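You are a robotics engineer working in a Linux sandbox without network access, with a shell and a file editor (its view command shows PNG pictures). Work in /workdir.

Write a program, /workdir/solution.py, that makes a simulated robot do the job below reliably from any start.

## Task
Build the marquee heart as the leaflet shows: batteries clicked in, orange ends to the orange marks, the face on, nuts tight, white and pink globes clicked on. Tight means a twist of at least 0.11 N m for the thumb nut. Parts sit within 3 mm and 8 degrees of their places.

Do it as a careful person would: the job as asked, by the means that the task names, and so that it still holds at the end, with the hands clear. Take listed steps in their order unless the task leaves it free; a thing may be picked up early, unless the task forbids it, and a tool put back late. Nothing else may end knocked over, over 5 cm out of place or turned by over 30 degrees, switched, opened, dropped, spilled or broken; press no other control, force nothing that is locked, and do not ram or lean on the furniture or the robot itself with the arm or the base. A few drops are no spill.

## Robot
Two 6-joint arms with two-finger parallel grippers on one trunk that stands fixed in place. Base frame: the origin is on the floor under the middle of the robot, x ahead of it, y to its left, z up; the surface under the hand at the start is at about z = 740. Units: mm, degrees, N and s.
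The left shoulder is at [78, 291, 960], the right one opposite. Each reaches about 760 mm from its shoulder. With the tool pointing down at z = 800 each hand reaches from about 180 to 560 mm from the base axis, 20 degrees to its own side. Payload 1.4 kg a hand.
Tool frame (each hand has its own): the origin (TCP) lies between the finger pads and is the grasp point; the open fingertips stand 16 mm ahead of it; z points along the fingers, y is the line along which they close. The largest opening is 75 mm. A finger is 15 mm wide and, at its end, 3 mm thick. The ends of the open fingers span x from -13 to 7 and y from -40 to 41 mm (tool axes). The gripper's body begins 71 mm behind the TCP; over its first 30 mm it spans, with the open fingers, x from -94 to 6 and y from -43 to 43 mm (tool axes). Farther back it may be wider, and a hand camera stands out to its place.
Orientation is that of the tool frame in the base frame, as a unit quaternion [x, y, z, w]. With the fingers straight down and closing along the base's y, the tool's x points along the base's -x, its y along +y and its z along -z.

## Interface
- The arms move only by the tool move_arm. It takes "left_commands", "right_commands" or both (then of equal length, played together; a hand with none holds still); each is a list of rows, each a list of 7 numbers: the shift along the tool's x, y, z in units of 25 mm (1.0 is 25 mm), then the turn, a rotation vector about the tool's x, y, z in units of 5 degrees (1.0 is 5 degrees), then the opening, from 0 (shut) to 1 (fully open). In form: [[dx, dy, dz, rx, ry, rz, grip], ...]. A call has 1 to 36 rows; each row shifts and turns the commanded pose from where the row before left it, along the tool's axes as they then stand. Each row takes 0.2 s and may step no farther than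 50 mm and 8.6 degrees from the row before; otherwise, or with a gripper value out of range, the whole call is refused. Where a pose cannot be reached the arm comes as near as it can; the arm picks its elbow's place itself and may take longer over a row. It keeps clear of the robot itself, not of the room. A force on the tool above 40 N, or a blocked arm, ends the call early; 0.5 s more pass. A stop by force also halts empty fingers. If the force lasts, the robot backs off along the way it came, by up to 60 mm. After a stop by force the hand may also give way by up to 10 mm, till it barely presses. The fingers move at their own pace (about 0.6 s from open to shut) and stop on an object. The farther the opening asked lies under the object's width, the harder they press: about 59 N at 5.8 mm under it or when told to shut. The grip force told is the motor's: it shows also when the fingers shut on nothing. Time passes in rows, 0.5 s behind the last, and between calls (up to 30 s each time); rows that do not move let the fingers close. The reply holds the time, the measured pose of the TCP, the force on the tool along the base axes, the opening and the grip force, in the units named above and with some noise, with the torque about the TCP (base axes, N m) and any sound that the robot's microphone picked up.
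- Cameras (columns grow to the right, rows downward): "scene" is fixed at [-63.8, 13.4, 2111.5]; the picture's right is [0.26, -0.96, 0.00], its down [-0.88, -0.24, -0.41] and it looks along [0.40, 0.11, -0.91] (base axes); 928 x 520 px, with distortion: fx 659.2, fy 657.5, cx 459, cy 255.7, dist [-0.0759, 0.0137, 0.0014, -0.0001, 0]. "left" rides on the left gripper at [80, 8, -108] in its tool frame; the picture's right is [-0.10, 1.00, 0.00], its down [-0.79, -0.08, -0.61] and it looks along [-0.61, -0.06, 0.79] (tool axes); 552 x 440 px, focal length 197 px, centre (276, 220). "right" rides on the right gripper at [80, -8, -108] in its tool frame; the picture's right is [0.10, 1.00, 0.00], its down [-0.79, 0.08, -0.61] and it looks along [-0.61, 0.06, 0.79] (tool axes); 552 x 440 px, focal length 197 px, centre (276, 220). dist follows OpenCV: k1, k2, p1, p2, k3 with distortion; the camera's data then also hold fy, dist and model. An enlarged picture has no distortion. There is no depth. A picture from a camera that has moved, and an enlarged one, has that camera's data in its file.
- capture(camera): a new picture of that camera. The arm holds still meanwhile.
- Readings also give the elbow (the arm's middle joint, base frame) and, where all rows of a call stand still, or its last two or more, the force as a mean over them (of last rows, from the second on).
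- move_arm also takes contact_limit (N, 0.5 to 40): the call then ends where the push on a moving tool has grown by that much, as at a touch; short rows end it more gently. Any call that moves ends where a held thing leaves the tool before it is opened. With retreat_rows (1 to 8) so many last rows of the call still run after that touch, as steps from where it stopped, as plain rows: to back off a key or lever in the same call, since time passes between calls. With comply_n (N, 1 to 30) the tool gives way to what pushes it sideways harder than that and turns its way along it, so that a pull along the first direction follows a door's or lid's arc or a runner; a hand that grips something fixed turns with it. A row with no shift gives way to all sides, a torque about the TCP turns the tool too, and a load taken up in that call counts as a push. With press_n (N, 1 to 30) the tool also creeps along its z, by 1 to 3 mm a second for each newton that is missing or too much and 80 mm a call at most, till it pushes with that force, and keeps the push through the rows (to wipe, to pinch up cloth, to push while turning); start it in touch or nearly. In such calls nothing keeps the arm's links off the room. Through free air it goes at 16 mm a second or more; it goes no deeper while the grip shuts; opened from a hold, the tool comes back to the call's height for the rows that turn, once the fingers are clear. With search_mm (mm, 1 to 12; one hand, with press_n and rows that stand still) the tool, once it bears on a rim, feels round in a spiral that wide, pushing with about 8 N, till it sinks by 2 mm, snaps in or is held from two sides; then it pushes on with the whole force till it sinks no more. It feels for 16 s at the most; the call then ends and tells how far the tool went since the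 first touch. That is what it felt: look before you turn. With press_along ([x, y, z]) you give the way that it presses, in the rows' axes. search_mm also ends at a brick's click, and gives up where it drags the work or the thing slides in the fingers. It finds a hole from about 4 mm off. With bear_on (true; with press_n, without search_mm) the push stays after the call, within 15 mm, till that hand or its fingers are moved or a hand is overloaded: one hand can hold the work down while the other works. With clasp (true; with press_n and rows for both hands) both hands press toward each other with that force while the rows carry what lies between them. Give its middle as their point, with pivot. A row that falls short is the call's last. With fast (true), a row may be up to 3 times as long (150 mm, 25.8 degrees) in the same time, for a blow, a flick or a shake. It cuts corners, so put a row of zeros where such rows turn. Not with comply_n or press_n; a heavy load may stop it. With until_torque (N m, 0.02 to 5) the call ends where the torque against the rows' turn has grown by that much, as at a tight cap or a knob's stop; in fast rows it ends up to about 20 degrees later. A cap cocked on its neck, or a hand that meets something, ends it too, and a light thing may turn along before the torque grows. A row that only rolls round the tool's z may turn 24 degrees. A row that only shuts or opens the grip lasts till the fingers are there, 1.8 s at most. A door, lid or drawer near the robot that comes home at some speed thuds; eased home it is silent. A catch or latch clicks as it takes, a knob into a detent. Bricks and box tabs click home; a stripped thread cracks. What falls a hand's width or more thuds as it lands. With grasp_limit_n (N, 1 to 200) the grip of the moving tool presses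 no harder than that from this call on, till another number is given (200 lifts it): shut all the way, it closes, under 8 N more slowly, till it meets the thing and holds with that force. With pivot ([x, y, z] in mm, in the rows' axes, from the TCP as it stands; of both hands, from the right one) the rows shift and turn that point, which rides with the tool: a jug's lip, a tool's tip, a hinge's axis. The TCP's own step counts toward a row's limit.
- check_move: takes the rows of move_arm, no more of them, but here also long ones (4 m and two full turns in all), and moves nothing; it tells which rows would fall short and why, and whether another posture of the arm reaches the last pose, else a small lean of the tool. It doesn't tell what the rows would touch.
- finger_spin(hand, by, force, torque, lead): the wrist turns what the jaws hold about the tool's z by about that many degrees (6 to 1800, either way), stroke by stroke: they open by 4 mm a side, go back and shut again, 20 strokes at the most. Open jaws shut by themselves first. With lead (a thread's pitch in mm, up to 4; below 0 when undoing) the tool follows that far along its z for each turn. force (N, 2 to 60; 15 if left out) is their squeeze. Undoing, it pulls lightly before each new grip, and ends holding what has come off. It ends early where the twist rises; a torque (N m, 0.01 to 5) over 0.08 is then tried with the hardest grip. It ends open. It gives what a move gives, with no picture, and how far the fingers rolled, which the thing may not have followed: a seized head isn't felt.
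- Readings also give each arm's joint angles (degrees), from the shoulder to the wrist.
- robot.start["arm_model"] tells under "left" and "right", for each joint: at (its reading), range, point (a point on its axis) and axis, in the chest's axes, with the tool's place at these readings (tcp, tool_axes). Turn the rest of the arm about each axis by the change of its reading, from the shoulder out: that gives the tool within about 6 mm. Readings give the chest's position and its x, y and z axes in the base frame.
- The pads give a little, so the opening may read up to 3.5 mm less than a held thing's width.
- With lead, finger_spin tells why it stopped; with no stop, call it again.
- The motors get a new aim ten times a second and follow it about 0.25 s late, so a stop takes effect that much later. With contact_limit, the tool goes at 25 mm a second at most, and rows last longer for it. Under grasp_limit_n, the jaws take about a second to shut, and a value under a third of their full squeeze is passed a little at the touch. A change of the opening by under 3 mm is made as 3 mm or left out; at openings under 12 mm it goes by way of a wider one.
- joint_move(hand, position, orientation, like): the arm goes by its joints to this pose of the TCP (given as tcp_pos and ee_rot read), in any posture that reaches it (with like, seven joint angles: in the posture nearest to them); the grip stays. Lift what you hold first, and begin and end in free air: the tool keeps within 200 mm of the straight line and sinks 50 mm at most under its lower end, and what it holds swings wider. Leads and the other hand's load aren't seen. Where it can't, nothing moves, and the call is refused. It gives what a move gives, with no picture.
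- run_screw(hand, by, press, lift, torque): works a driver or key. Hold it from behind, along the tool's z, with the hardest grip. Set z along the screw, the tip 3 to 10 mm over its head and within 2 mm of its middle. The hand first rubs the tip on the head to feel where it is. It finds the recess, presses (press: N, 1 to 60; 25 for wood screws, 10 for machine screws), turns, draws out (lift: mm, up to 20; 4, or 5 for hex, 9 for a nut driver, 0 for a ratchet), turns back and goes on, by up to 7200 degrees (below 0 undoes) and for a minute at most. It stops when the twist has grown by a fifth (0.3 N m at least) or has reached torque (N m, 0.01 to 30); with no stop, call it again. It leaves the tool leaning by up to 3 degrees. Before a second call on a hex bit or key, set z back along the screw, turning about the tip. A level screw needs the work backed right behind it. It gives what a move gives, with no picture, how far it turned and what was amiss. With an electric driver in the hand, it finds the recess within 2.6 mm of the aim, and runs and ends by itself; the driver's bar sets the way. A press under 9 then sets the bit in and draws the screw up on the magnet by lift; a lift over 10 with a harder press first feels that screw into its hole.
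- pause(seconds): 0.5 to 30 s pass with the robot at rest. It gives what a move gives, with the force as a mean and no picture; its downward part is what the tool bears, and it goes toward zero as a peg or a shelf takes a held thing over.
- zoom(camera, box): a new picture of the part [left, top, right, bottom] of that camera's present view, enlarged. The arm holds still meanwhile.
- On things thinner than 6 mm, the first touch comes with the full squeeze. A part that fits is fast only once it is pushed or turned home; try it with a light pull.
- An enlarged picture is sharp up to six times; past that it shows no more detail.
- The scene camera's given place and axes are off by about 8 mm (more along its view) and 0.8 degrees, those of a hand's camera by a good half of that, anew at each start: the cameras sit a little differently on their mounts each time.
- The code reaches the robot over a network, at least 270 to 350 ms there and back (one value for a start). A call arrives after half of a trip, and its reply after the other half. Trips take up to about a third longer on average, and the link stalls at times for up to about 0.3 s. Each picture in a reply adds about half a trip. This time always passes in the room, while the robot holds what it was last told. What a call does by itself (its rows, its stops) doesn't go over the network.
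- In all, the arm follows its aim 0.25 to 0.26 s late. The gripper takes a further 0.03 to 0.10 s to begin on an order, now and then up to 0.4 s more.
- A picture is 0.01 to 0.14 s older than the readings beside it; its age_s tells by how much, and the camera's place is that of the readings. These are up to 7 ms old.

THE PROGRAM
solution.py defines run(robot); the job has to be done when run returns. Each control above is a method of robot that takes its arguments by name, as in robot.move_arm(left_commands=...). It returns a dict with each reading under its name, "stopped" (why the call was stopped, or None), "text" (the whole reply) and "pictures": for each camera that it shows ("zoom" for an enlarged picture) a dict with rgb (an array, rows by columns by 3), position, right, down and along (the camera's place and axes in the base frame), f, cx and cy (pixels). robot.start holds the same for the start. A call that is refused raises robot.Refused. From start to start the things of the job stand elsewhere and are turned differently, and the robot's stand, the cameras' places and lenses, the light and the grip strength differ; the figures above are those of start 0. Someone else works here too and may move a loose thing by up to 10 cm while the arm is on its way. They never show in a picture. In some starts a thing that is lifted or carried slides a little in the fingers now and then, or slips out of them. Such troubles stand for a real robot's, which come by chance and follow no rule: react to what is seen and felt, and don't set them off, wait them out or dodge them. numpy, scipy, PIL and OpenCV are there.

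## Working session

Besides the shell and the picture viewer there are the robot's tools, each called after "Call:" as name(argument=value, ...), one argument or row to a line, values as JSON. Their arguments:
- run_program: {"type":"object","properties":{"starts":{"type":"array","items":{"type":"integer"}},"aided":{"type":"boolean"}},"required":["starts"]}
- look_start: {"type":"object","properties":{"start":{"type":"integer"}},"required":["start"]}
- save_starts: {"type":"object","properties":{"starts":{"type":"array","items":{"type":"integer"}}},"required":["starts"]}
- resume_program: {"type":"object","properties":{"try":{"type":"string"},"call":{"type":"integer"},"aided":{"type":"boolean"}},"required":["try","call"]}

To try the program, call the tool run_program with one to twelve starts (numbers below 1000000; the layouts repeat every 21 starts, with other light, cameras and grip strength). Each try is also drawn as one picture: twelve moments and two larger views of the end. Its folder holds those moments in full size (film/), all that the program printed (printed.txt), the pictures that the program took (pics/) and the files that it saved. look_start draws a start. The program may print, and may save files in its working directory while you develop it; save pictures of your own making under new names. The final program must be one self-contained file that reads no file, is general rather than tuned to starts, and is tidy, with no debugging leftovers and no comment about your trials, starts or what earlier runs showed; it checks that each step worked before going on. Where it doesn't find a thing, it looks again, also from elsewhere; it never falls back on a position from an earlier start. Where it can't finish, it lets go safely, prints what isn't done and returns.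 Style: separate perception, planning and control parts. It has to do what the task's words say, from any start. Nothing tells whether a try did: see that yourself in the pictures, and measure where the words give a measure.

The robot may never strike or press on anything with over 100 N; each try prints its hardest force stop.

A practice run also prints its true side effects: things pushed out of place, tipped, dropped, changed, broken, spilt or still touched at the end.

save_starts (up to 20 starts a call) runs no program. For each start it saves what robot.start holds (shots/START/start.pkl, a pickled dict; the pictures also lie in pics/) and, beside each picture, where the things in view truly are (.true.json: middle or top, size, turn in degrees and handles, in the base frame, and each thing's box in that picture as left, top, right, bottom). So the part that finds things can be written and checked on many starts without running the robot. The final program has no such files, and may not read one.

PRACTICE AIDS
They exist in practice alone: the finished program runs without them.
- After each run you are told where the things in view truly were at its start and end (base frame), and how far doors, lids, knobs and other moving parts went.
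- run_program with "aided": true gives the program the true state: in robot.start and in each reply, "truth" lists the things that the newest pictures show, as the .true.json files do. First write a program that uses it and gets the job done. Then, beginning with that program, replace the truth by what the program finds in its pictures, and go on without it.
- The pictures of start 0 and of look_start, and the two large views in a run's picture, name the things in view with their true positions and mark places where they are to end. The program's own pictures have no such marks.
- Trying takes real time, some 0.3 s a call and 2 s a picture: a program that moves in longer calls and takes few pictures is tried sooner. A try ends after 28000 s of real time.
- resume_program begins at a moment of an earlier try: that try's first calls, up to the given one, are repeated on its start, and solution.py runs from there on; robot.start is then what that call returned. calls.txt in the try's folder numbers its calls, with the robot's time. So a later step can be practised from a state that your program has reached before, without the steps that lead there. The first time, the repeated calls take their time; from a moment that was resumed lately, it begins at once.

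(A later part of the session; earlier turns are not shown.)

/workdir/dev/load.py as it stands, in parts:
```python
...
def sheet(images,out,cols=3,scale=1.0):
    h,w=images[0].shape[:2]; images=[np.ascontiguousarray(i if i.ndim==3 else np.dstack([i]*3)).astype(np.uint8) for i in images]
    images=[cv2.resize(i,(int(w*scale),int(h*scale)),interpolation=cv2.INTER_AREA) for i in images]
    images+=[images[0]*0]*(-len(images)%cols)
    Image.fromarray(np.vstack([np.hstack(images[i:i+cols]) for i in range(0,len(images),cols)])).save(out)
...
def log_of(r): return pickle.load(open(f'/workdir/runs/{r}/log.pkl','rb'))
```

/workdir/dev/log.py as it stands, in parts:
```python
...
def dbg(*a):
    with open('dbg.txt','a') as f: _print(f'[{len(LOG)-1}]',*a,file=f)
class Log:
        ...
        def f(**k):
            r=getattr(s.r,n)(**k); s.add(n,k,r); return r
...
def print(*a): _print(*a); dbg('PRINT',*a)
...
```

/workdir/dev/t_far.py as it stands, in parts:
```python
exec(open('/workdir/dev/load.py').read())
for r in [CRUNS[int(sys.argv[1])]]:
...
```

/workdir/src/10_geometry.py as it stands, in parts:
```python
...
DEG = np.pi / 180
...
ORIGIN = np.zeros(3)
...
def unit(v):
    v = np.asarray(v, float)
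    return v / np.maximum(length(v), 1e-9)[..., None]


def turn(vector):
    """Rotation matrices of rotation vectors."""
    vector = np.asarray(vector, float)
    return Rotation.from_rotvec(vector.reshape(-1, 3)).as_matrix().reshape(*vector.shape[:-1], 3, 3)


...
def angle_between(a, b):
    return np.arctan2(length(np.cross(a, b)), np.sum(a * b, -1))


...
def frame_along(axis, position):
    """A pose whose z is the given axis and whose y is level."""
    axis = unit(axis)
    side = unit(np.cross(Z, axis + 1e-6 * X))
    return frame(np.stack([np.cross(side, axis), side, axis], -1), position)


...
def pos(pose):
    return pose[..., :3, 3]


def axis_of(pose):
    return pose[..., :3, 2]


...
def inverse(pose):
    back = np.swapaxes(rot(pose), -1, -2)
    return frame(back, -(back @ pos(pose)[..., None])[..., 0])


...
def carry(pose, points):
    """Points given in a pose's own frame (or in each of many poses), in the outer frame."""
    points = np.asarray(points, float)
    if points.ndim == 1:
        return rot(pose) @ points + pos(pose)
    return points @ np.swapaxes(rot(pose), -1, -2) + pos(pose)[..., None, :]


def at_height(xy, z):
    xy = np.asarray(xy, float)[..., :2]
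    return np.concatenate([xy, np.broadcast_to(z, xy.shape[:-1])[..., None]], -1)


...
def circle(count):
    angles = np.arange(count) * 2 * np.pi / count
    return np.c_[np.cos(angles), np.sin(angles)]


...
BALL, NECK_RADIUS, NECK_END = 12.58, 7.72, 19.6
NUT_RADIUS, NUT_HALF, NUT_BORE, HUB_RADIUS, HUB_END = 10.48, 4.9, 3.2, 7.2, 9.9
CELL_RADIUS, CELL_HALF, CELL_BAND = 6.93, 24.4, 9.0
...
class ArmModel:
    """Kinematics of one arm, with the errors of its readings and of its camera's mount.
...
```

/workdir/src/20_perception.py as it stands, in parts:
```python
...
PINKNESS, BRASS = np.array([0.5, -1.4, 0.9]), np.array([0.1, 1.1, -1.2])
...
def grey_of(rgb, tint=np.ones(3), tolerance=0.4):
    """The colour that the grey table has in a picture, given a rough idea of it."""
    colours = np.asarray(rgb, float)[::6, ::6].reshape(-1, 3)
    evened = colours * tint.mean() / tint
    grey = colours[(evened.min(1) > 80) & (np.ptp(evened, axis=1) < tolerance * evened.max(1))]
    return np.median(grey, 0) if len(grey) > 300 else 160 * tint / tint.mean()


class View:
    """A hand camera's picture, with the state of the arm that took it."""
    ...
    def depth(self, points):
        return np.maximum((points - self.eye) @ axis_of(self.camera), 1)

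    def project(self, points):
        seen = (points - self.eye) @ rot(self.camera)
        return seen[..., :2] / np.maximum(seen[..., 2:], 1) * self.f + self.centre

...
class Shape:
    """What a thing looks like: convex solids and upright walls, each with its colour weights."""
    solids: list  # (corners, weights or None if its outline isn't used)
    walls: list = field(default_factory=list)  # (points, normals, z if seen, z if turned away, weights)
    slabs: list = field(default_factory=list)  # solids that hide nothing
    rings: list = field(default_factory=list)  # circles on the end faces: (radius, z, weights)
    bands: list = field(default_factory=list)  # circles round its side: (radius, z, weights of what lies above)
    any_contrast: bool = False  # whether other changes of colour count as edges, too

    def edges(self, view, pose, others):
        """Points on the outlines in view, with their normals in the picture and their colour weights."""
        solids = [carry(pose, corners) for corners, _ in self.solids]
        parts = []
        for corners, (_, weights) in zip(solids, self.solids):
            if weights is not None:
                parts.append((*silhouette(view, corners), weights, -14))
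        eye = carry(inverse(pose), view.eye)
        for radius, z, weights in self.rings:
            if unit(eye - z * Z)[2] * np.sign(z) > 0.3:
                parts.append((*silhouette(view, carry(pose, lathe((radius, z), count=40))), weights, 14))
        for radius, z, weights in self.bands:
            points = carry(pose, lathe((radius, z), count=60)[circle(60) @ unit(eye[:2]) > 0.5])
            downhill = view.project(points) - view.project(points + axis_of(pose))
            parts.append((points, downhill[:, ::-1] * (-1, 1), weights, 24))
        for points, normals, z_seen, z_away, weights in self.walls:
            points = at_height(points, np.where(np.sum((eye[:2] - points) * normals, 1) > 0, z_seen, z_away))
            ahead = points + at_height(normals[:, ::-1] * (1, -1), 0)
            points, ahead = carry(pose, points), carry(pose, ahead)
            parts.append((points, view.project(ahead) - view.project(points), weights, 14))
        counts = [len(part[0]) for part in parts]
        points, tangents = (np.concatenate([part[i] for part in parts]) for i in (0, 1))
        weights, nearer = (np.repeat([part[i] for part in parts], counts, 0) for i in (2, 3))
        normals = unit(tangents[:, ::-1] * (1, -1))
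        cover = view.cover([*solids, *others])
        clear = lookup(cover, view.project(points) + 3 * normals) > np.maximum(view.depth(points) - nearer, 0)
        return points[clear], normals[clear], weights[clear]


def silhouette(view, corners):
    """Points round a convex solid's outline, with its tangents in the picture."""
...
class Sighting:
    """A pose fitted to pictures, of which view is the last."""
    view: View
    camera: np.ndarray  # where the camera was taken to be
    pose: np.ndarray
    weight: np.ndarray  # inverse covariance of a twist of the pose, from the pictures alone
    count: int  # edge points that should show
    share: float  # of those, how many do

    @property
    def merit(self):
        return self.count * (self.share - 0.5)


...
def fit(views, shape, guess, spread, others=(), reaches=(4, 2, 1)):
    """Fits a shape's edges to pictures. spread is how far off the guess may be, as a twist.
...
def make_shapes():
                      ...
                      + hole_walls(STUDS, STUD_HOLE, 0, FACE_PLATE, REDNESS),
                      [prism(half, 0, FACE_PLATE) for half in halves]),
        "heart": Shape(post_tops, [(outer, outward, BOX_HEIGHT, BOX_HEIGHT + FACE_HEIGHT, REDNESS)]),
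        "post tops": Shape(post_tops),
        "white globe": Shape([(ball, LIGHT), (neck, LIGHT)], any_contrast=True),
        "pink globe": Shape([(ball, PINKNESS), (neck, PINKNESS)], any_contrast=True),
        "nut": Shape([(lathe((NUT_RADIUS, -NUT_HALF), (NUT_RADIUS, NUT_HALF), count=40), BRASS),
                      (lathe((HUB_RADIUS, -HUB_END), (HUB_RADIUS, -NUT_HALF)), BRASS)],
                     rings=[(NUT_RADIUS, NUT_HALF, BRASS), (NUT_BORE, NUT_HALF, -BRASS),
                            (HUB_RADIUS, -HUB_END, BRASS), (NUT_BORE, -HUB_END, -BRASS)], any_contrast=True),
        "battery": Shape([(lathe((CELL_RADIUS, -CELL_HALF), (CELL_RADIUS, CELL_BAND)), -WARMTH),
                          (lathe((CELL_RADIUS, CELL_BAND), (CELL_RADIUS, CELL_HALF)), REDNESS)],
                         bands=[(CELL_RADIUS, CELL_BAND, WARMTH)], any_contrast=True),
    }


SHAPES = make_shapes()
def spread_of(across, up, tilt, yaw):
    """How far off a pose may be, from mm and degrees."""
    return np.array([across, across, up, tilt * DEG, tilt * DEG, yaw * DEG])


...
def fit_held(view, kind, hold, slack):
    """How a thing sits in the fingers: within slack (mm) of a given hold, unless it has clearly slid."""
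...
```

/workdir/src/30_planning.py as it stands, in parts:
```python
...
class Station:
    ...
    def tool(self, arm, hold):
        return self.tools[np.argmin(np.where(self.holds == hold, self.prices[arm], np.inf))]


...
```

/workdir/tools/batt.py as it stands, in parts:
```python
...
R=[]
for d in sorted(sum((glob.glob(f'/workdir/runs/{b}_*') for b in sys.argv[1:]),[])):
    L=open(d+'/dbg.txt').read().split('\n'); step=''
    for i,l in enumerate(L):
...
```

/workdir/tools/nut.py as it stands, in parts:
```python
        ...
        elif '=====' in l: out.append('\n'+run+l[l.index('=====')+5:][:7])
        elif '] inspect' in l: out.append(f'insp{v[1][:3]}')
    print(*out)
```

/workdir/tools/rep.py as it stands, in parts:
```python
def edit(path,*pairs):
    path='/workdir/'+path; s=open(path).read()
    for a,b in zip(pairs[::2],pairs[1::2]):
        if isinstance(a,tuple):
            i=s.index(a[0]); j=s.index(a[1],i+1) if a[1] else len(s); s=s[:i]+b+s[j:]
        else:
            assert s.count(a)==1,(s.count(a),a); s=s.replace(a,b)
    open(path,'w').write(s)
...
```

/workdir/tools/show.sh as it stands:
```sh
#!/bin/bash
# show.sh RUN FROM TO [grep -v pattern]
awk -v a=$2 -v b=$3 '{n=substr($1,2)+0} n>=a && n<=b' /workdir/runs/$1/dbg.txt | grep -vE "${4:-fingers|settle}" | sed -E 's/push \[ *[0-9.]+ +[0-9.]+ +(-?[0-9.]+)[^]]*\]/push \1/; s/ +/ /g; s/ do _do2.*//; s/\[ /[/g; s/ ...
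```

View /tmp/m.png

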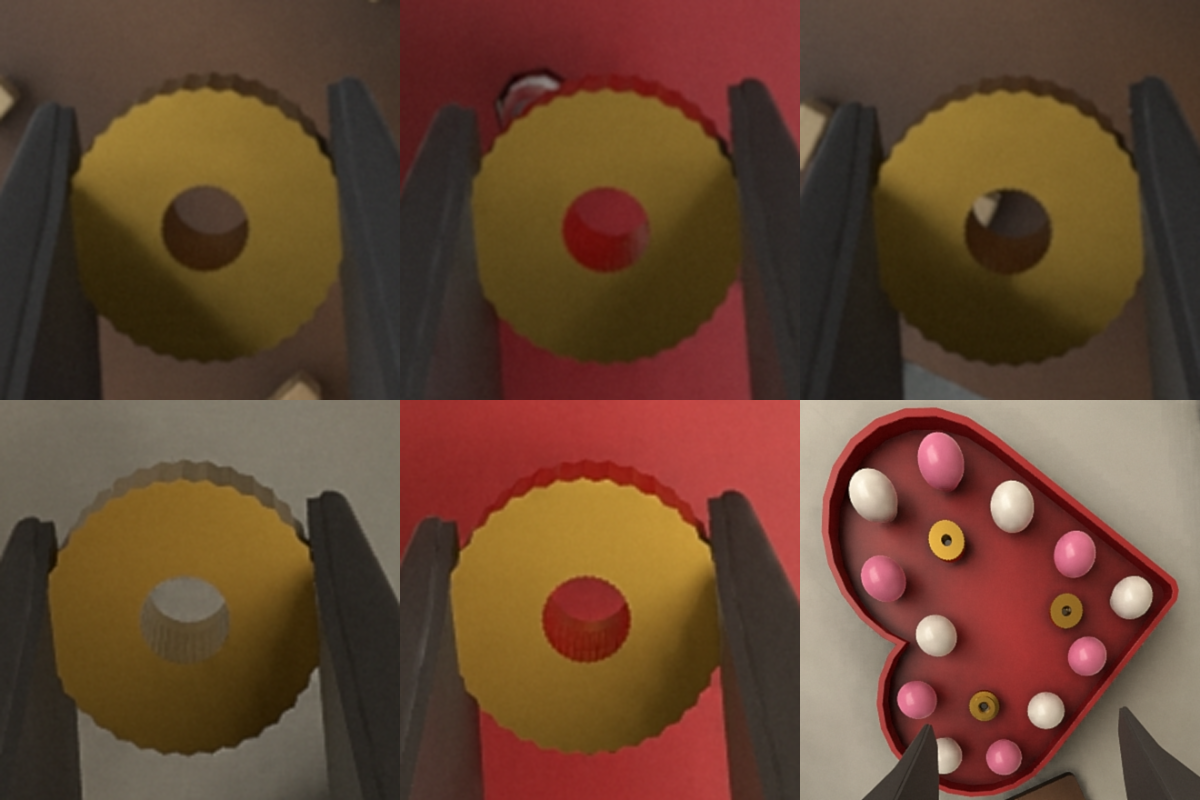

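```bash
cd /workdir
W=140 tools/show.sh 024_start422 1374 1560 "settle|PRINT|fingers|push -[58] |push 0|measure heart|refresh|plan" | head -12
cat > dev/nutdata.py <<'E'
# datasets of nut pictures: held (with the hold expected from the pick), lying (refresh) and on the stud (inspect)
exec(open('/workdir/dev/load.py').read())
num=lambda s:np.array(re.findall(r'-?\d+\.?\d*(?:e[-+]\d+)?',s),float)
H,R,I=[],[],[]
def pack(r,L,n):
    e=L[n]; w=e['view']; (k,p),=e['reply']['pictures'].items()
    i=sum(len(x['reply']['pictures']) for x in L[1:n]); return dict(run=r,n=n,p=dict(p),w=w,file=f'/workdir/runs/{r}/pics/{files[i]}',start=L[0]['reply'],tint=tint[w['hand']])
for d in sorted(sum((_g.glob(f'/workdir/runs/{b}_*') for b in sys.argv[1:]),[])):
    r=d.split('/')[-1]; L=log_of(r); step=''; exp=None; last=None; k=0
    files=[f for f in sorted((f for f in os.listdir(d+'/pics') if f.endswith('.png')),key=lambda f:int(f.split('_')[0])) if int(f.split('_')[0])>0]
    tint={h:grey_of(np.array(Image.open(f'{d}/pics/000_{h}.png'))) for h in ('left','right')}
    for l in open(d+'/dbg.txt'):
        if not l.startswith('['): continue
        n=int(l[1:l.index(']')])
        if '=====' in l: step=l
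        if 'nut' not in step: continue
        if 'refresh nut True' in l: v=num(l.split('True')[1]); last=frame_along(v[3:6],v[:3]); R.append((pack(r,L,n),last,v[6]))
        if 'fingers 0 ->' in l and 'move' in L[n-1] and last is not None: exp=inverse(L[n-1]['move']['pose'])@last; k=0; up=last[2,2]
        if '] hold ' in l: v=num(l.split('hold')[1]); H.append((pack(r,L,n),exp,v,k,up)); k+=1
        if '] inspect' in l: I.append((pack(r,L,n),pack(r,L,n-1),num(l.split('inspect')[1])[:6],step))
pickle.dump((H,R,I),open('/tmp/nut.pkl','wb')); print(len(H),len(R),len(I))
E
cat >> dev/load.py <<'E'
def unpack(d):
    m=ArmModel(d['w']['hand'],d['start']); m.errors=d['w']['errors']; w=d['w']
    return View(dict(d['p'],rgb=np.array(Image.open(d['file']))),d['tint'],m,w['q'],w['slack'],w['opening'])
E
python dev/nutdata.py 021 023 024
cat > /tmp/t10.py <<'E'
exec(open('/workdir/dev/load.py').read())
H,R,I=pickle.load(open('/tmp/nut.pkl','rb'))
lean=lambda a:np.degrees(np.arctan2(a[0],-a[2]))
D=[]
for d,exp,v,k,up in H:
    if up>.95 and k==1:
        e=v[:3]-pos(exp); D.append((lean(axis_of(exp)),lean(v[3:6])-lean(axis_of(exp)),e@[-.57,0,.82],e@[.82,0,.57],v[6]))
D=np.array(D)
for a in np.arange(-45,46,7.5):
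    s=abs(D[:,0]-a)<3.75
    if s.any(): print(a,s.sum(),'tilt,depth,across,q',D[s,1:].mean(0),D[s,1:].std(0))
E
python /tmp/t10.py; grep -n "BRASS\b" src/20_perception.py | head -2; sed -n '/^class View/,/^@dataclass/p' src/20_perception.py | head -90
```

```text
[1374] push 0 off [-1.8 2. -1.6] F [0.6 -0.1 -0.2] M [-.02 .04 .06] w 19.6
[1380] push -12 off [-3.8 3. -4.5] F [0.1 0.3 12.] M [.09 -.02 .07] w 19.8
[1381] push 0 off [-2.6 2.2 -2.] F [-0.1 0.6 -0.2] M [-.01 .02 .01] w 19.8
[1387] push -12 off [-2.1 2.9 -3.1] F [0.4 -0.1 10.9] M [.03 -.04 .05] w 19.3
[1388] push 0 off [-1.3 1.9 -1.3] F [-2.7 1.4 0.3] M [-.06 .01 .02] w 19.3
[1394] push -12 off [-2.3 2.4 -2.] F [-3.2 1.6 11.7] M [-.06 -.17 .14] w 19.6
[1395] push 0 off [-1.7 1.3 -1.1] F [0.7 -0.8 -0.1] M [-.03 .02 .03] w 19.6
[1401] push -12 off [-2.5 3.4 -2.1] F [-0.5 0.1 10.7] M [-.15 -.09 .07] w 19.8
[1402] push 0 off [-1.9 2.5 -1.3] F [0.7 -0.2 -0.7] M [-.02 .02 .03] w 19.8
[1408] push -12 off [-2. 2.8 -2.1] F [1.5 -1.2 11.9] M [.02 -.09 .12] w 19.6
[1409] push 0 off [-0.6 1.5 0.7] F [-1.6 0.2 -0.3] M [-.01 -.02 .02] w 19.6
[1415] push -12 off [-2.1 3.5 -2.1] F [-2. 0.2 11.7] M [.12 -.15 .09] w 19.6
372 346 212
-45.0 11 tilt,depth,across,q [ 0.6  -1.44 -0.45  0.98] [0.26 0.53 1.12 0.05]
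-37.5 7 tilt,depth,across,q [-0.1  -2.31 -0.15  1.  ] [0.39 1.03 0.98 0.  ]
-30.0 2 tilt,depth,across,q [-0.53 -2.05  0.28  1.  ] [0.44 0.84 0.2  0.  ]
-22.5 4 tilt,depth,across,q [-0.32 -2.35 -0.67  0.98] [0.6  2.19 1.31 0.02]
-7.5 4 tilt,depth,across,q [ 0.7  -1.04 -0.21  0.98] [2.44 1.59 0.82 0.01]
0.0 32 tilt,depth,across,q [-0.59  0.03 -0.56  0.98] [1.19 1.39 1.02 0.04]
7.5 44 tilt,depth,across,q [-0.58  0.45 -0.16  0.99] [1.55 1.46 1.52 0.03]
15.0 13 tilt,depth,across,q [-0.06 -0.04 -0.53  0.99] [0.4  1.25 0.71 0.01]
22.5 7 tilt,depth,across,q [ 6.38  2.55 -1.08  0.97] [4.68 0.99 0.53 0.05]
30.0 8 tilt,depth,across,q [0.23 1.23 0.2  1.  ] [0.6  1.52 0.93 0.  ]
9:PINKNESS, BRASS = np.array([0.5, -1.4, 0.9]), np.array([0.1, 1.1, -1.2])
257:        "nut": Shape([(lathe((NUT_RADIUS, -NUT_HALF), (NUT_RADIUS, NUT_HALF), count=40), BRASS),
class View:
    """A hand camera's picture, with the state of the arm that took it."""

    def __init__(self, picture, tint, model, q, slack, opening):
        self.model, self.q, self.slack, self.opening = model, q, slack, opening
        self.f, self.centre = picture["f"], np.array([picture["cx"], picture["cy"]]) - 0.5
        self.rgb = np.asarray(picture["rgb"], np.uint8)
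        self.grey = grey_of(self.rgb, tint, 0.15)
        self.smooth = cv2.GaussianBlur(self.rgb, (0, 0), 0.8)
        self.place()

    def place(self):
        """Works out where the picture was taken and what the hand hides, by the arm's model as it stands."""
        self.tool = self.model.true_pose(self.q, self.slack)
        self.camera = self.tool @ self.model.mount
        self.eye = pos(self.camera)
        self.open = cv2.rectangle(np.ones(PICTURE[::-1], np.uint8), (0, 0), PICTURE - 1, 0, 5)
        self.hide(carry(self.tool, part) for part in hand_solids(self.opening))

    def bring_in_line(self, point, eye, other):
        """Shifts the camera so that its line of sight to a point meets that from an eye to another point."""
        across = unit(np.cross(point - self.eye, other - eye))
        self.camera = shifted(self.tool @ self.model.mount, across * (across @ (other - point)))
        self.eye = pos(self.camera)

    def hide(self, solids):
        for hull in map(self.hull, solids):
            cv2.polylines(cv2.fillConvexPoly(self.open, hull, 0), [hull], True, 0, 3 + round(self.f / 70))

    def depth(self, points):
        return np.maximum((points - self.eye) @ axis_of(self.camera), 1)

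    def project(self, points):
        seen = (points - self.eye) @ rot(self.camera)
        return seen[..., :2] / np.maximum(seen[..., 2:], 1) * self.f + self.centre

    def rays(self, pixels):
        return at_height((pixels - self.centre) / self.f, 1) @ rot(self.camera).T

    def on_level(self, pixels, z):
        rays = self.rays(pixels)
        return self.eye + rays * ((z - self.eye[2]) / np.minimum(rays[..., 2], -1e-3))[..., None]

    def colours(self, pixels):
        """The colours at a grid of pixels, with the table's grey as 1."""
        rgb = cv2.remap(self.smooth, pixels.astype(np.float32), None, cv2.INTER_LINEAR,
                        borderMode=cv2.BORDER_REPLICATE)
        return rgb / self.grey.astype(np.float32)

    def hull(self, corners):
        return cv2.convexHull(np.round(np.clip(self.project(corners), -2e4, 2e4)).astype(np.int32))

    def shows(self, points):
        """Which of these points are in the picture and not behind the hand."""
        return lookup(self.open, self.project(points)) > 0

    def cover(self, solids):
        """For each pixel, the depth of the nearest of these solids; 0 on the hand and the border."""
        depths = self.open * np.int16(9999)
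        for depth, i in sorted(((self.depth(solid.mean(0)), i) for i, solid in enumerate(solids)), reverse=True):
            cv2.fillConvexPoly(depths, self.hull(solids[i]), int(depth))
        return depths * self.open


def lookup(image, pixels):
    pixels = np.round(np.clip(pixels, 0, PICTURE - 1)).astype(int)
    return image[pixels[..., 1], pixels[..., 0]]


@dataclass
```

```bash
cd /workdir && cp -r src /tmp/src_024 && python - <<'E'
import sys; sys.path.insert(0,'/workdir/tools'); from rep import *
edit(PE,'''    any_contrast: bool = False  # whether other changes of colour count as edges, too
''','''    any_contrast: bool = False  # whether other changes of colour count as edges, too
    mirrors: bool = False  # whether its side, seen nearly along the axis, looks like what lies behind it
''','''        parts = []
        for corners, (_, weights) in zip(solids, self.solids):
            if weights is not None:
                parts.append((*silhouette(view, corners), weights, -14))
        eye = carry(inverse(pose), view.eye)
''','''        parts, eye = [], carry(inverse(pose), view.eye)
        for corners, (_, weights) in zip(solids, self.solids):
            if weights is not None and not (self.mirrors and abs(unit(eye)[2]) > np.cos(17 * DEG)):
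                parts.append((*silhouette(view, corners), weights, -14))
''','''                     rings=[(NUT_RADIUS, NUT_HALF, BRASS), (NUT_BORE, NUT_HALF, -BRASS),
                            (HUB_RADIUS, -HUB_END, BRASS), (NUT_BORE, -HUB_END, -BRASS)], any_contrast=True),''',
'''                     rings=[(NUT_RADIUS, NUT_HALF, BRASS), (NUT_BORE, NUT_HALF, -BRASS), (NUT_RADIUS, -NUT_HALF, BRASS),
                            (HUB_RADIUS, -HUB_END, BRASS), (NUT_BORE, -HUB_END, -BRASS)],
                     any_contrast=True, mirrors=True),''')
E
cat > /tmp/t11.py <<'E'
exec(open('/workdir/dev/load.py').read())
H,R,I=pickle.load(open('/tmp/nut.pkl','rb')); S=SHAPES['nut']; out=[]; ims=[]
for d,P,q in R:
    if abs(P[2,2])<.9: continue
    v=unpack(d); ang=angle_between(v.eye-pos(P),Z)/DEG
    f=[max((fit([v],S,frame_along(a,pos(P)+s),spread_of(4,5,.7,20),reaches=(2,2,1)) for s in (ORIGIN,3.5*Z,-3.5*Z,*at_height(2*circle(4),0))),key=lambda s:s.merit) for a in (Z,-Z)]
    out.append((f[0].merit-f[1].merit,f"{d['run'][-3:]}:{d['n']} was{P[2,2]:.0f} q{q} ang{ang:.0f} up {f[0].share:.2f}/{f[0].count} down {f[1].share:.2f}/{f[1].count}",v,P,f[0].share-f[1].share))
out.sort(key=lambda o:o[0]); print(len(out))
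sel=[o for o in out if o[0]<14][-40:]
for o in sel:
    print(round(o[0]),o[1]); v=o[2]; c=v.project(pos(o[3])); r=16*v.f/v.depth(pos(o[3]))
    im=cv2.resize(cv2.getRectSubPix(v.rgb,(int(2*r),int(2*r)),tuple(c)),(150,150)); cv2.putText(im,o[1].split()[0],(2,12),0,.45,(0,255,0)); ims.append(im)
sheet(ims,'/tmp/m.png',8)
E
python /tmp/t11.py
```

```text
290
-72 221:175 was-1 q0.94 ang68 up 0.64/216 down 0.88/268
-56 333:510 was-1 q0.87 ang64 up 0.58/198 down 0.79/249
-43 422:500 was1 q0.82 ang33 up 0.81/200 down 0.89/269
-32 333:508 was-1 q0.86 ang36 up 0.78/208 down 0.85/263
-27 221:455 was-1 q0.83 ang37 up 0.77/205 down 0.83/256
-26 221:575 was-1 q0.81 ang37 up 0.78/203 down 0.82/255
-24 221:535 was-1 q0.83 ang36 up 0.77/203 down 0.81/257
-23 221:495 was-1 q0.83 ang37 up 0.77/201 down 0.80/254
-22 221:655 was-1 q0.84 ang37 up 0.77/203 down 0.80/254
-21 221:615 was-1 q0.82 ang37 up 0.77/204 down 0.80/253
-9 422:502 was1 q0.83 ang26 up 0.87/192 down 0.82/250
-4 315:524 was-1 q0.5 ang32 up 0.44/202 down 0.47/279
10 326:187 was1 q0.89 ang34 up 0.80/205 down 0.69/269
```

View /tmp/m.png

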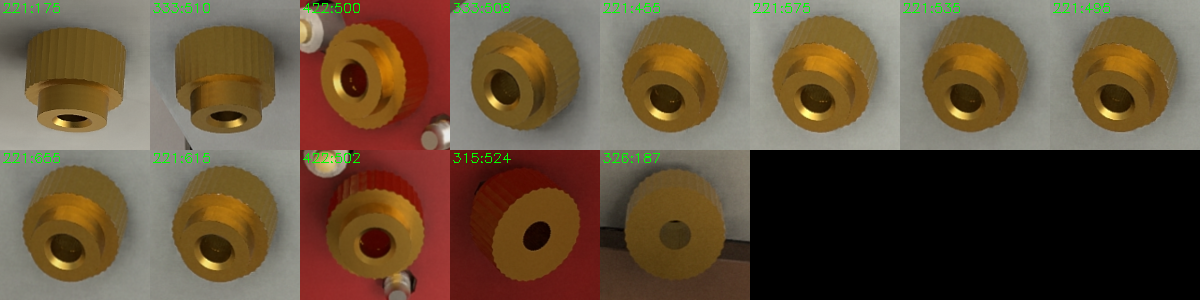

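```bash
cd /workdir && cat > /tmp/t12.py <<'E'
exec(open('/workdir/dev/load.py').read())
H,R,I=pickle.load(open('/tmp/nut.pkl','rb')); S=SHAPES['nut']; base=S.rings[:4]
DOWN={'221':range(170,700),'333':(508,510),'422':(500,502,508,510)}
items=[(d,unpack(d),P) for k,(d,P,q) in enumerate(R) if abs(P[2,2])>.9 and (k%3==0 or q<.92 or P[2,2]<0)]
for k,(d,exp,h,j,up) in enumerate(H):
    if up>.95 and (k%4==0 or h[6]<.9): v=unpack(d); items.append((d,v,v.tool@frame_along(h[3:6],h[:3])))
items=[i for i in items if abs(i[2][2,2])>.97]
for name,rings in (('plain',[(3.2,-9.9,-BRASS)]),('deep',[(3.2,-8.3,-BRASS)]),('sink',[(3.2,-8.3,-BRASS),(4.7,-9.9,-BRASS)])):
    S.rings=base+rings; U,Dn=[],[]
    for d,v,P in items:
        f=[max((fit([v],S,frame_along(a,pos(P)+s),spread_of(4,5,.7,20),reaches=(2,2,1)) for s in (ORIGIN,3.5*Z,-3.5*Z)),key=lambda s:s.merit) for a in (Z,-Z)]
        r=d['run'][-3:]; dn=d['n'] in DOWN.get(r,()) and (P[2,2]<0 or r=='422')
        (Dn if dn else U).append((round(f[0].merit-f[1].merit),f"{r}:{d['n']} {f[0].share:.2f} {f[1].share:.2f}"))
    print(name,len(U),'UP',sorted(U)[:6],'\n  DOWN',sorted(Dn)[-6:])
E
python /tmp/t12.py
```

```text
plain 202 UP [(-6, '227:358 0.59 0.70'), (-6, '315:524 0.42 0.47'), (2, '420:181 0.90 0.84'), (5, '210:159 0.84 0.73'), (7, '213:498 0.91 0.77'), (8, '213:305 0.98 0.83')] 
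  DOWN [(-24, '221:535 0.77 0.81'), (-23, '422:508 0.85 0.86'), (-22, '221:655 0.77 0.80'), (-21, '221:495 0.76 0.79'), (-19, '221:615 0.77 0.79'), (-9, '422:502 0.87 0.82')]
deep 202 UP [(-7, '315:524 0.42 0.47'), (-6, '227:358 0.59 0.70'), (-5, '210:411 0.68 0.64'), (2, '420:181 0.90 0.84'), (5, '210:159 0.84 0.73'), (7, '213:498 0.91 0.77')] 
  DOWN [(-40, '422:508 0.85 0.95'), (-38, '221:495 0.76 0.86'), (-37, '221:575 0.77 0.86'), (-36, '221:615 0.77 0.86'), (-35, '221:655 0.77 0.86'), (-14, '422:502 0.87 0.84')]
sink 202 UP [(-6, '227:358 0.59 0.70'), (2, '420:181 0.90 0.84'), (5, '210:159 0.84 0.73'), (7, '213:498 0.91 0.77'), (7, '318:482 1.00 0.66'), (8, '213:305 0.98 0.83')] 
  DOWN [(-45, '221:455 0.77 0.85'), (-45, '221:575 0.77 0.85'), (-42, '221:615 0.77 0.84'), (-42, '221:655 0.77 0.84'), (-42, '422:508 0.85 0.88'), (-21, '422:502 0.87 0.82')]
```

```bash
cd /workdir && python - <<'E'
import sys; sys.path.insert(0,'/workdir/tools'); from rep import *
edit(PE,'''(HUB_RADIUS, -HUB_END, BRASS), (NUT_BORE, -HUB_END, -BRASS)],
                     any_contrast=True, mirrors=True),''','''(HUB_RADIUS, -HUB_END, BRASS), (NUT_BORE + COUNTERSINK, -HUB_END, -BRASS),
                            (NUT_BORE, COUNTERSINK - HUB_END, -BRASS)], any_contrast=True, mirrors=True),''')
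edit(G,'NUT_RADIUS, NUT_HALF, NUT_BORE, HUB_RADIUS, HUB_END = 10.48, 4.9, 3.2, 7.2, 9.9','NUT_RADIUS, NUT_HALF, NUT_BORE, HUB_RADIUS, HUB_END, COUNTERSINK = 10.48, 4.9, 3.2, 7.2, 9.9, 1.5')
E
cat > tools/twists.py <<'E'
import glob,re,sys,numpy as np
num=lambda s:np.array(re.findall(r'-?\d+\.?\d*',s),float)
for d in sorted(sum((glob.glob(f'/workdir/runs/{b}_*') for b in sys.argv[1:]),[])):
    step=''; out=[]; T=[]; prev=''
    for l in open(d+'/dbg.txt'):
        if '=====' in l: step=l
        if 'nut' not in step: continue
        if ' push ' in l:
            p=num(l.split('push')[1])[2]; M=num(l.split(' M ')[1])
            if p==0 and M[3]>30: fr=M[2]; T=[]
            elif p<-4: T.append(round(100*(M[2]-fr)))
        if 'inspect' in l and T: out.append(f"n{len(T)} free{max(T[:-4] or [0])} {T[-4:]} z{num(l.split('inspect')[1])[2]}".replace(', ',' ')); T=[]
    print(d[-3:],' | '.join(out))
E
python tools/twists.py 023 024
cat > /tmp/t13.py <<'E'
exec(open('/workdir/dev/load.py').read())
H,R,I=pickle.load(open('/tmp/nut.pkl','rb'))
lean=lambda a:np.degrees(np.arctan2(a[0],-a[2]))
D=[]
for d,exp,v,k,up in H:
    if up>.95 and k<2:
        w=unpack(d); s=fit_held(w,'nut',exp if k==0 else h,1.7 if k==0 else .7); h=inverse(w.tool)@s.pose
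        if k==1: e=pos(h)-pos(exp); D.append((lean(axis_of(exp)),lean(axis_of(h))-lean(axis_of(exp)),np.degrees(h[1,2]-exp[1,2]),e@[-.57,0,.82],e@[.82,0,.57],s.share))
D=np.array(D)
for a in np.arange(-45,46,7.5):
    s=abs(D[:,0]-a)<3.75
    if s.any(): print(a,s.sum(),'tilt,cant,depth,across,q',D[s,1:].mean(0),D[s,1:].std(0))
E
python /tmp/t13.py
```

```text
315 n40 free12 [-4 5 17 28] z0.2
318 n15 free4 [-1 1 0 2] z-0.1 | n6 free5 [7 5 19 31] z0.0 | n17 free8 [3 5 15 23] z0.2 | n15 free10 [7 6 5 7] z0.0 | n9 free4 [2 12 23 29] z-0.5
319 n23 free5 [2 2 19 21] z-0.2 | n24 free15 [13 11 9 15] z-0.1 | n20 free8 [1 8 18 17] z-0.1
321 n21 free9 [8 9 25 38] z-1.1 | n21 free1 [2 1 16 20] z-0.3 | n21 free13 [11 15 30 23] z-0.0
-45.0 11 tilt,cant,depth,across,q [ 0.71  0.   -1.32 -0.45  0.98] [0.3  0.48 0.68 1.11 0.04]
-37.5 7 tilt,cant,depth,across,q [-0.07 -0.2  -2.29 -0.14  1.  ] [0.25 0.17 1.08 0.97 0.  ]
-30.0 2 tilt,cant,depth,across,q [-0.45 -0.4  -2.08  0.34  1.  ] [0.33 0.27 0.85 0.18 0.  ]
-22.5 4 tilt,cant,depth,across,q [-0.34 -0.03 -2.34 -0.66  0.98] [0.53 0.21 2.21 1.32 0.02]
-7.5 4 tilt,cant,depth,across,q [ 0.8  -0.06 -0.99 -0.22  0.98] [2.37 0.47 1.66 0.83 0.01]
0.0 32 tilt,cant,depth,across,q [-0.56 -0.01  0.06 -0.56  0.98] [1.17 0.38 1.38 1.04 0.04]
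7.5 44 tilt,cant,depth,across,q [-0.66 -0.06  0.4  -0.15  0.99] [1.7  0.76 1.33 1.52 0.04]
15.0 13 tilt,cant,depth,across,q [-0.08 -0.02 -0.05 -0.52  0.99] [0.35 0.29 1.23 0.72 0.01]
22.5 7 tilt,cant,depth,across,q [-1.54  0.03  0.52 -0.52  1.  ] [0.81 0.25 0.96 0.33 0.  ]
30.0 8 tilt,cant,depth,across,q [-0.48  0.    0.99  0.26  1.  ] [0.43 0.2  1.5  0.91 0.  ]Traceback (most recent call last):
  File "/workdir/tools/twists.py", line 9, in <module>
    p=num(l.split('push')[1])[2]; M=num(l.split(' M ')[1])
      ~~~~~~~~~~~~~~~~~~~~~~~^^^
IndexError: index 2 is out of bounds for axis 0 with size 1
```

```bash
cd /workdir && sed -i "s/if ' push ' in l:/if '] push [' in l:/" tools/twists.py && python tools/twists.py 023 024 | tail -20; grep -h "push" runs/023_start322/dbg.txt | grep -v "\] push \[" | cut -c1-250 | head -3; ls runs/024_start422/ | head -30 | tr '\n' ' '; tail -5 runs/024_start422/printed.txt
```

```text
322 n8 free6 [-2 -3 -2 0] z1.1 | n14 free6 [5 15 24 17] z-0.8 | n19 free9 [1 6 32 16] z-0.2 | n15 free5 [7 7 5 3] z-0.9 | n2 free0 [15 17] z-0.2
326 n23 free9 [4 4 22 22] z0.4 | n24 free8 [4 15 19 29] z0.4 | n18 free8 [3 11 33 34] z0.4
330 n17 free9 [3 5 20 35] z-0.7 | n19 free5 [2 2 19 29] z-0.1 | n18 free1 [-3 10 24 25] z0.0
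331 n35 free4 [2 2 21 21] z-1.0 | n23 free3 [-1 4 21 27] z-0.3 | n30 free8 [7 20 6 16] z-0.4
332 n23 free7 [8 21 15 21] z0.1 | n22 free10 [-2 2 5 17] z0.1 | n2 free0 [18 28] z0.2 | n16 free9 [4 7 6 12] z-0.6 | n2 free0 [21 16] z-0.1
333 n21 free6 [3 6 23 30] z-0.5 | n23 free8 [2 2 19 28] z-0.6 | n21 free-4 [-2 -5 0 11] z-0.8 | n19 free15 [11 16 15 17] z-0.2
334 n22 free9 [0 12 30 30] z-0.0 | n17 free6 [5 3 2 -1] z-0.5 | n3 free0 [11 26 27] z-0.5 | n22 free8 [2 3 5 11] z-0.3 | n2 free0 [17 22] z-0.3
335 n27 free5 [3 4 16 18] z-0.5 | n23 free6 [0 3 22 28] z-0.5 | n18 free6 [3 13 28 30] z-0.1
420 n29 free17 [13 5 12 16] z1.1 | n21 free7 [4 8 22 30] z0.1 | n19 free8 [8 2 16 40] z0.1
421 n23 free12 [5 9 24 22] z-0.2 | n21 free13 [9 19 8 16] z-0.2 | n18 free6 [4 5 16 19] z-0.1
422 n27 free20 [15 15 11 17] z0.8 | n36 free6 [-2 15 16 19] z-0.4 | n117 free15 [3 6 3 5] z-4.8 | n51 free15 [12 9 11 17] z-4.4
423 n21 free5 [1 4 22 35] z-0.5 | n20 free2 [2 15 22 21] z0.0 | n17 free7 [4 1 17 30] z-0.3
425 n29 free13 [9 8 24 31] z0.0 | n31 free17 [10 7 7 20] z-0.2 | n24 free10 [10 11 17 18] z0.0
428 n22 free8 [8 14 24 24] z-0.4 | n21 free5 [5 5 16 20] z-0.1 | n35 free6 [4 0 16 24] z-0.5
429 n22 free8 [6 15 28 30] z-0.8 | n22 free6 [2 7 25 16] z-0.6 | n23 free4 [2 6 27 38] z-0.1
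430 
432 n18 free1 [1 12 24 24] z-0.5 | n21 free4 [-5 0 22 29] z0.4 | n19 free4 [0 0 21 31] z-0.1
433 n20 free3 [1 9 19 24] z-0.5 | n22 free10 [8 3 20 25] z-0.2 | n23 free19 [11 6 9 18] z-0.3
434 n19 free5 [2 1 17 18] z0.0 | n25 free26 [10 12 13 17] z-0.3 | n22 free5 [-1 8 22 25] z0.3
438 n21 free6 [3 5 17 36] z-0.6 | n22 free4 [2 14 33 34] z-0.2 | n18 free7 [0 11 27 18] z0.5
[234] FAILED stopped in row 6 (left hand): the held thing left the tool; the commanded pose is now the measured one < command push twist tighten screw_nut_on persist do _do2 build
[554] FAILED stopped in row 8 (left hand): the held thing left the tool; the commanded pose is now the measured one < command push twist tighten screw_nut_on persist do _do2 build
calls.txt dbg.txt film film.png log.pkl pics printed.txt solution.py state_100.bin state_121.bin state_1464.bin state_1505.bin state_152.bin state_1545.bin state_1626.bin state_1664.bin state_1718.bin state_1771.bin state_1813.bin state_1866.bin state_1919.bin state_2021.bin state_2104.bin state_322.bin state_476.bin state_79.bin nut 3: it isn't on its seat
nut 3: it doesn't get tight
The heart is built.
```

```bash
cd /workdir; cat > tools/strokes.py <<'E'
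import re,sys,numpy as np
num=lambda s:np.array(re.findall(r'-?\d+\.?\d*',s),float)
for a in sys.argv[1:]:
    r,k=a.split(':'); step=''; out=[]
    for l in open(f'/workdir/runs/{r}/dbg.txt'):
        if '=====' in l: step=l
        if f'nut {k}' not in step: continue
        if '] push [' in l:
            p=num(l.split('push')[1])[2]; M=num(l.split(' M ')[1])
            if p==0 and M[3]>30: fr=M[2]; out.append(f'{l.split()[0]}fr{100*fr:.0f}')
            elif p<-4: out.append(f"{100*(M[2]-fr):.0f}"+{-5:'',-8:"'",-12:'!'}[p])
        if 'measure heart' in l and out: y=num(l.split('heart')[1])[5]; out.append('|' if abs(y)<.5 else f'|<{y:.1f}>')
        if '] inspect' in l: out.append(f"z{num(l.split('inspect')[1])[2]}")
    print(a,*out,'\n')
E
python tools/strokes.py 024_start420:1 024_start422:1 024_start425:2 024_start433:3 024_start434:2 024_start421:2 024_start423:1 024_start429:3 024_start438:2 024_start434:1
```

```text
024_start420:1 z3.6 [349]fr1 | 5 | 0 | 5 | 2 | 6 | 0 | 4 | 2 | 2 | 2 | 10' | 14! | 14! | 15! | 12! | 8! | 8' 8' 1' | 13' | 17! | 15! | 14! | 14! | 6! | 13' | 5! | 12' | 16! | z1.1 

024_start422:1 z4.0 [175]fr3 | 2 | -1 | 3 | 3 | -4 | 1 | 3 | 0 | 0 | 1' 6' -1' | 1' -2' 4' | 0' 5' 2' | 5' 8' 20' | 12! | 15! | 15! | 15! | 11! | 17! | z0.8 

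024_start425:2 z4.2 [366]fr7 | 0 | -1 | -4 |<0.6> -4 | -2 | -2 | -1 | -3 | 1 | -3' 0' -1' | 1' 0' -1' | 2' 0' -1' | 0' 6' 15' | 3! | 10' | 5! | 5' 17' | 7! | 10' | 7! | 7' 20' | z-0.2 

024_start433:3 z4.6 [472]fr4 | 4 | 3 | 3 | -1 | 0 | 2 | -1 | 2 | 2 | 3 | -1' -1' -4' | 2' 4' 5' | -3' 5' 19' | 11! | 6! | 9' 18' | z-0.3 

024_start434:2 z4.2 [313]fr3 | 5 | 5 | 0 | -1 | -1 | 6 | 4 | -1 | -1 | -2' 1' 1' | 5' 5' 3' | 2' 5' 4' | 0' 5' 26' | 10! | 12! | 13! | 17! | z-0.3 

024_start421:2 z5.5 [330]fr4 | 2 | -1 | 1 | 6 | 3 | 1 | 4 | -3 | 2 | -1 | 0 | 0' -5' -3' | 0' 13' | 9! | 9' 19' | 8! | 16' | z-0.2 

024_start423:1 z4.3 [217]fr4 | 1 | 4 | 4 | -2 | 2 | 1 | 1 | 5 | 4 | 0' 3' -2' | 4' 0' 0' | 0' -3' 1' | 4' 22' | 35! | z-0.5 

024_start429:3 z3.8 [491]fr2 | -1 | -1 | 2 | 3 | 1 | 2 | 2 | 1 | -1' -3' 0' | 2' 1' 1' | 4' 0' 2' | 4' 2' 2' | 6' 27' | 38! | z-0.1 

024_start438:2 z4.1 [305]fr5 | 2 | -1 | -2 | -2 | -2 | -2 | -1 | -2 | -2 | 2' 1' -1' | 1' 0' -1' | 2' 1' 4' | 2' 14' | 33! | 34! |<-1.0> z-0.2 

024_start434:1 z4.7 [177]fr3 | 3 | -1 | 2 | 3 | 4 | 1 | 5 | -1 | -1 | 1 | -4' 1' 3' | 2' 4' 2' | 1' 17' | 18! | z0.0 
```

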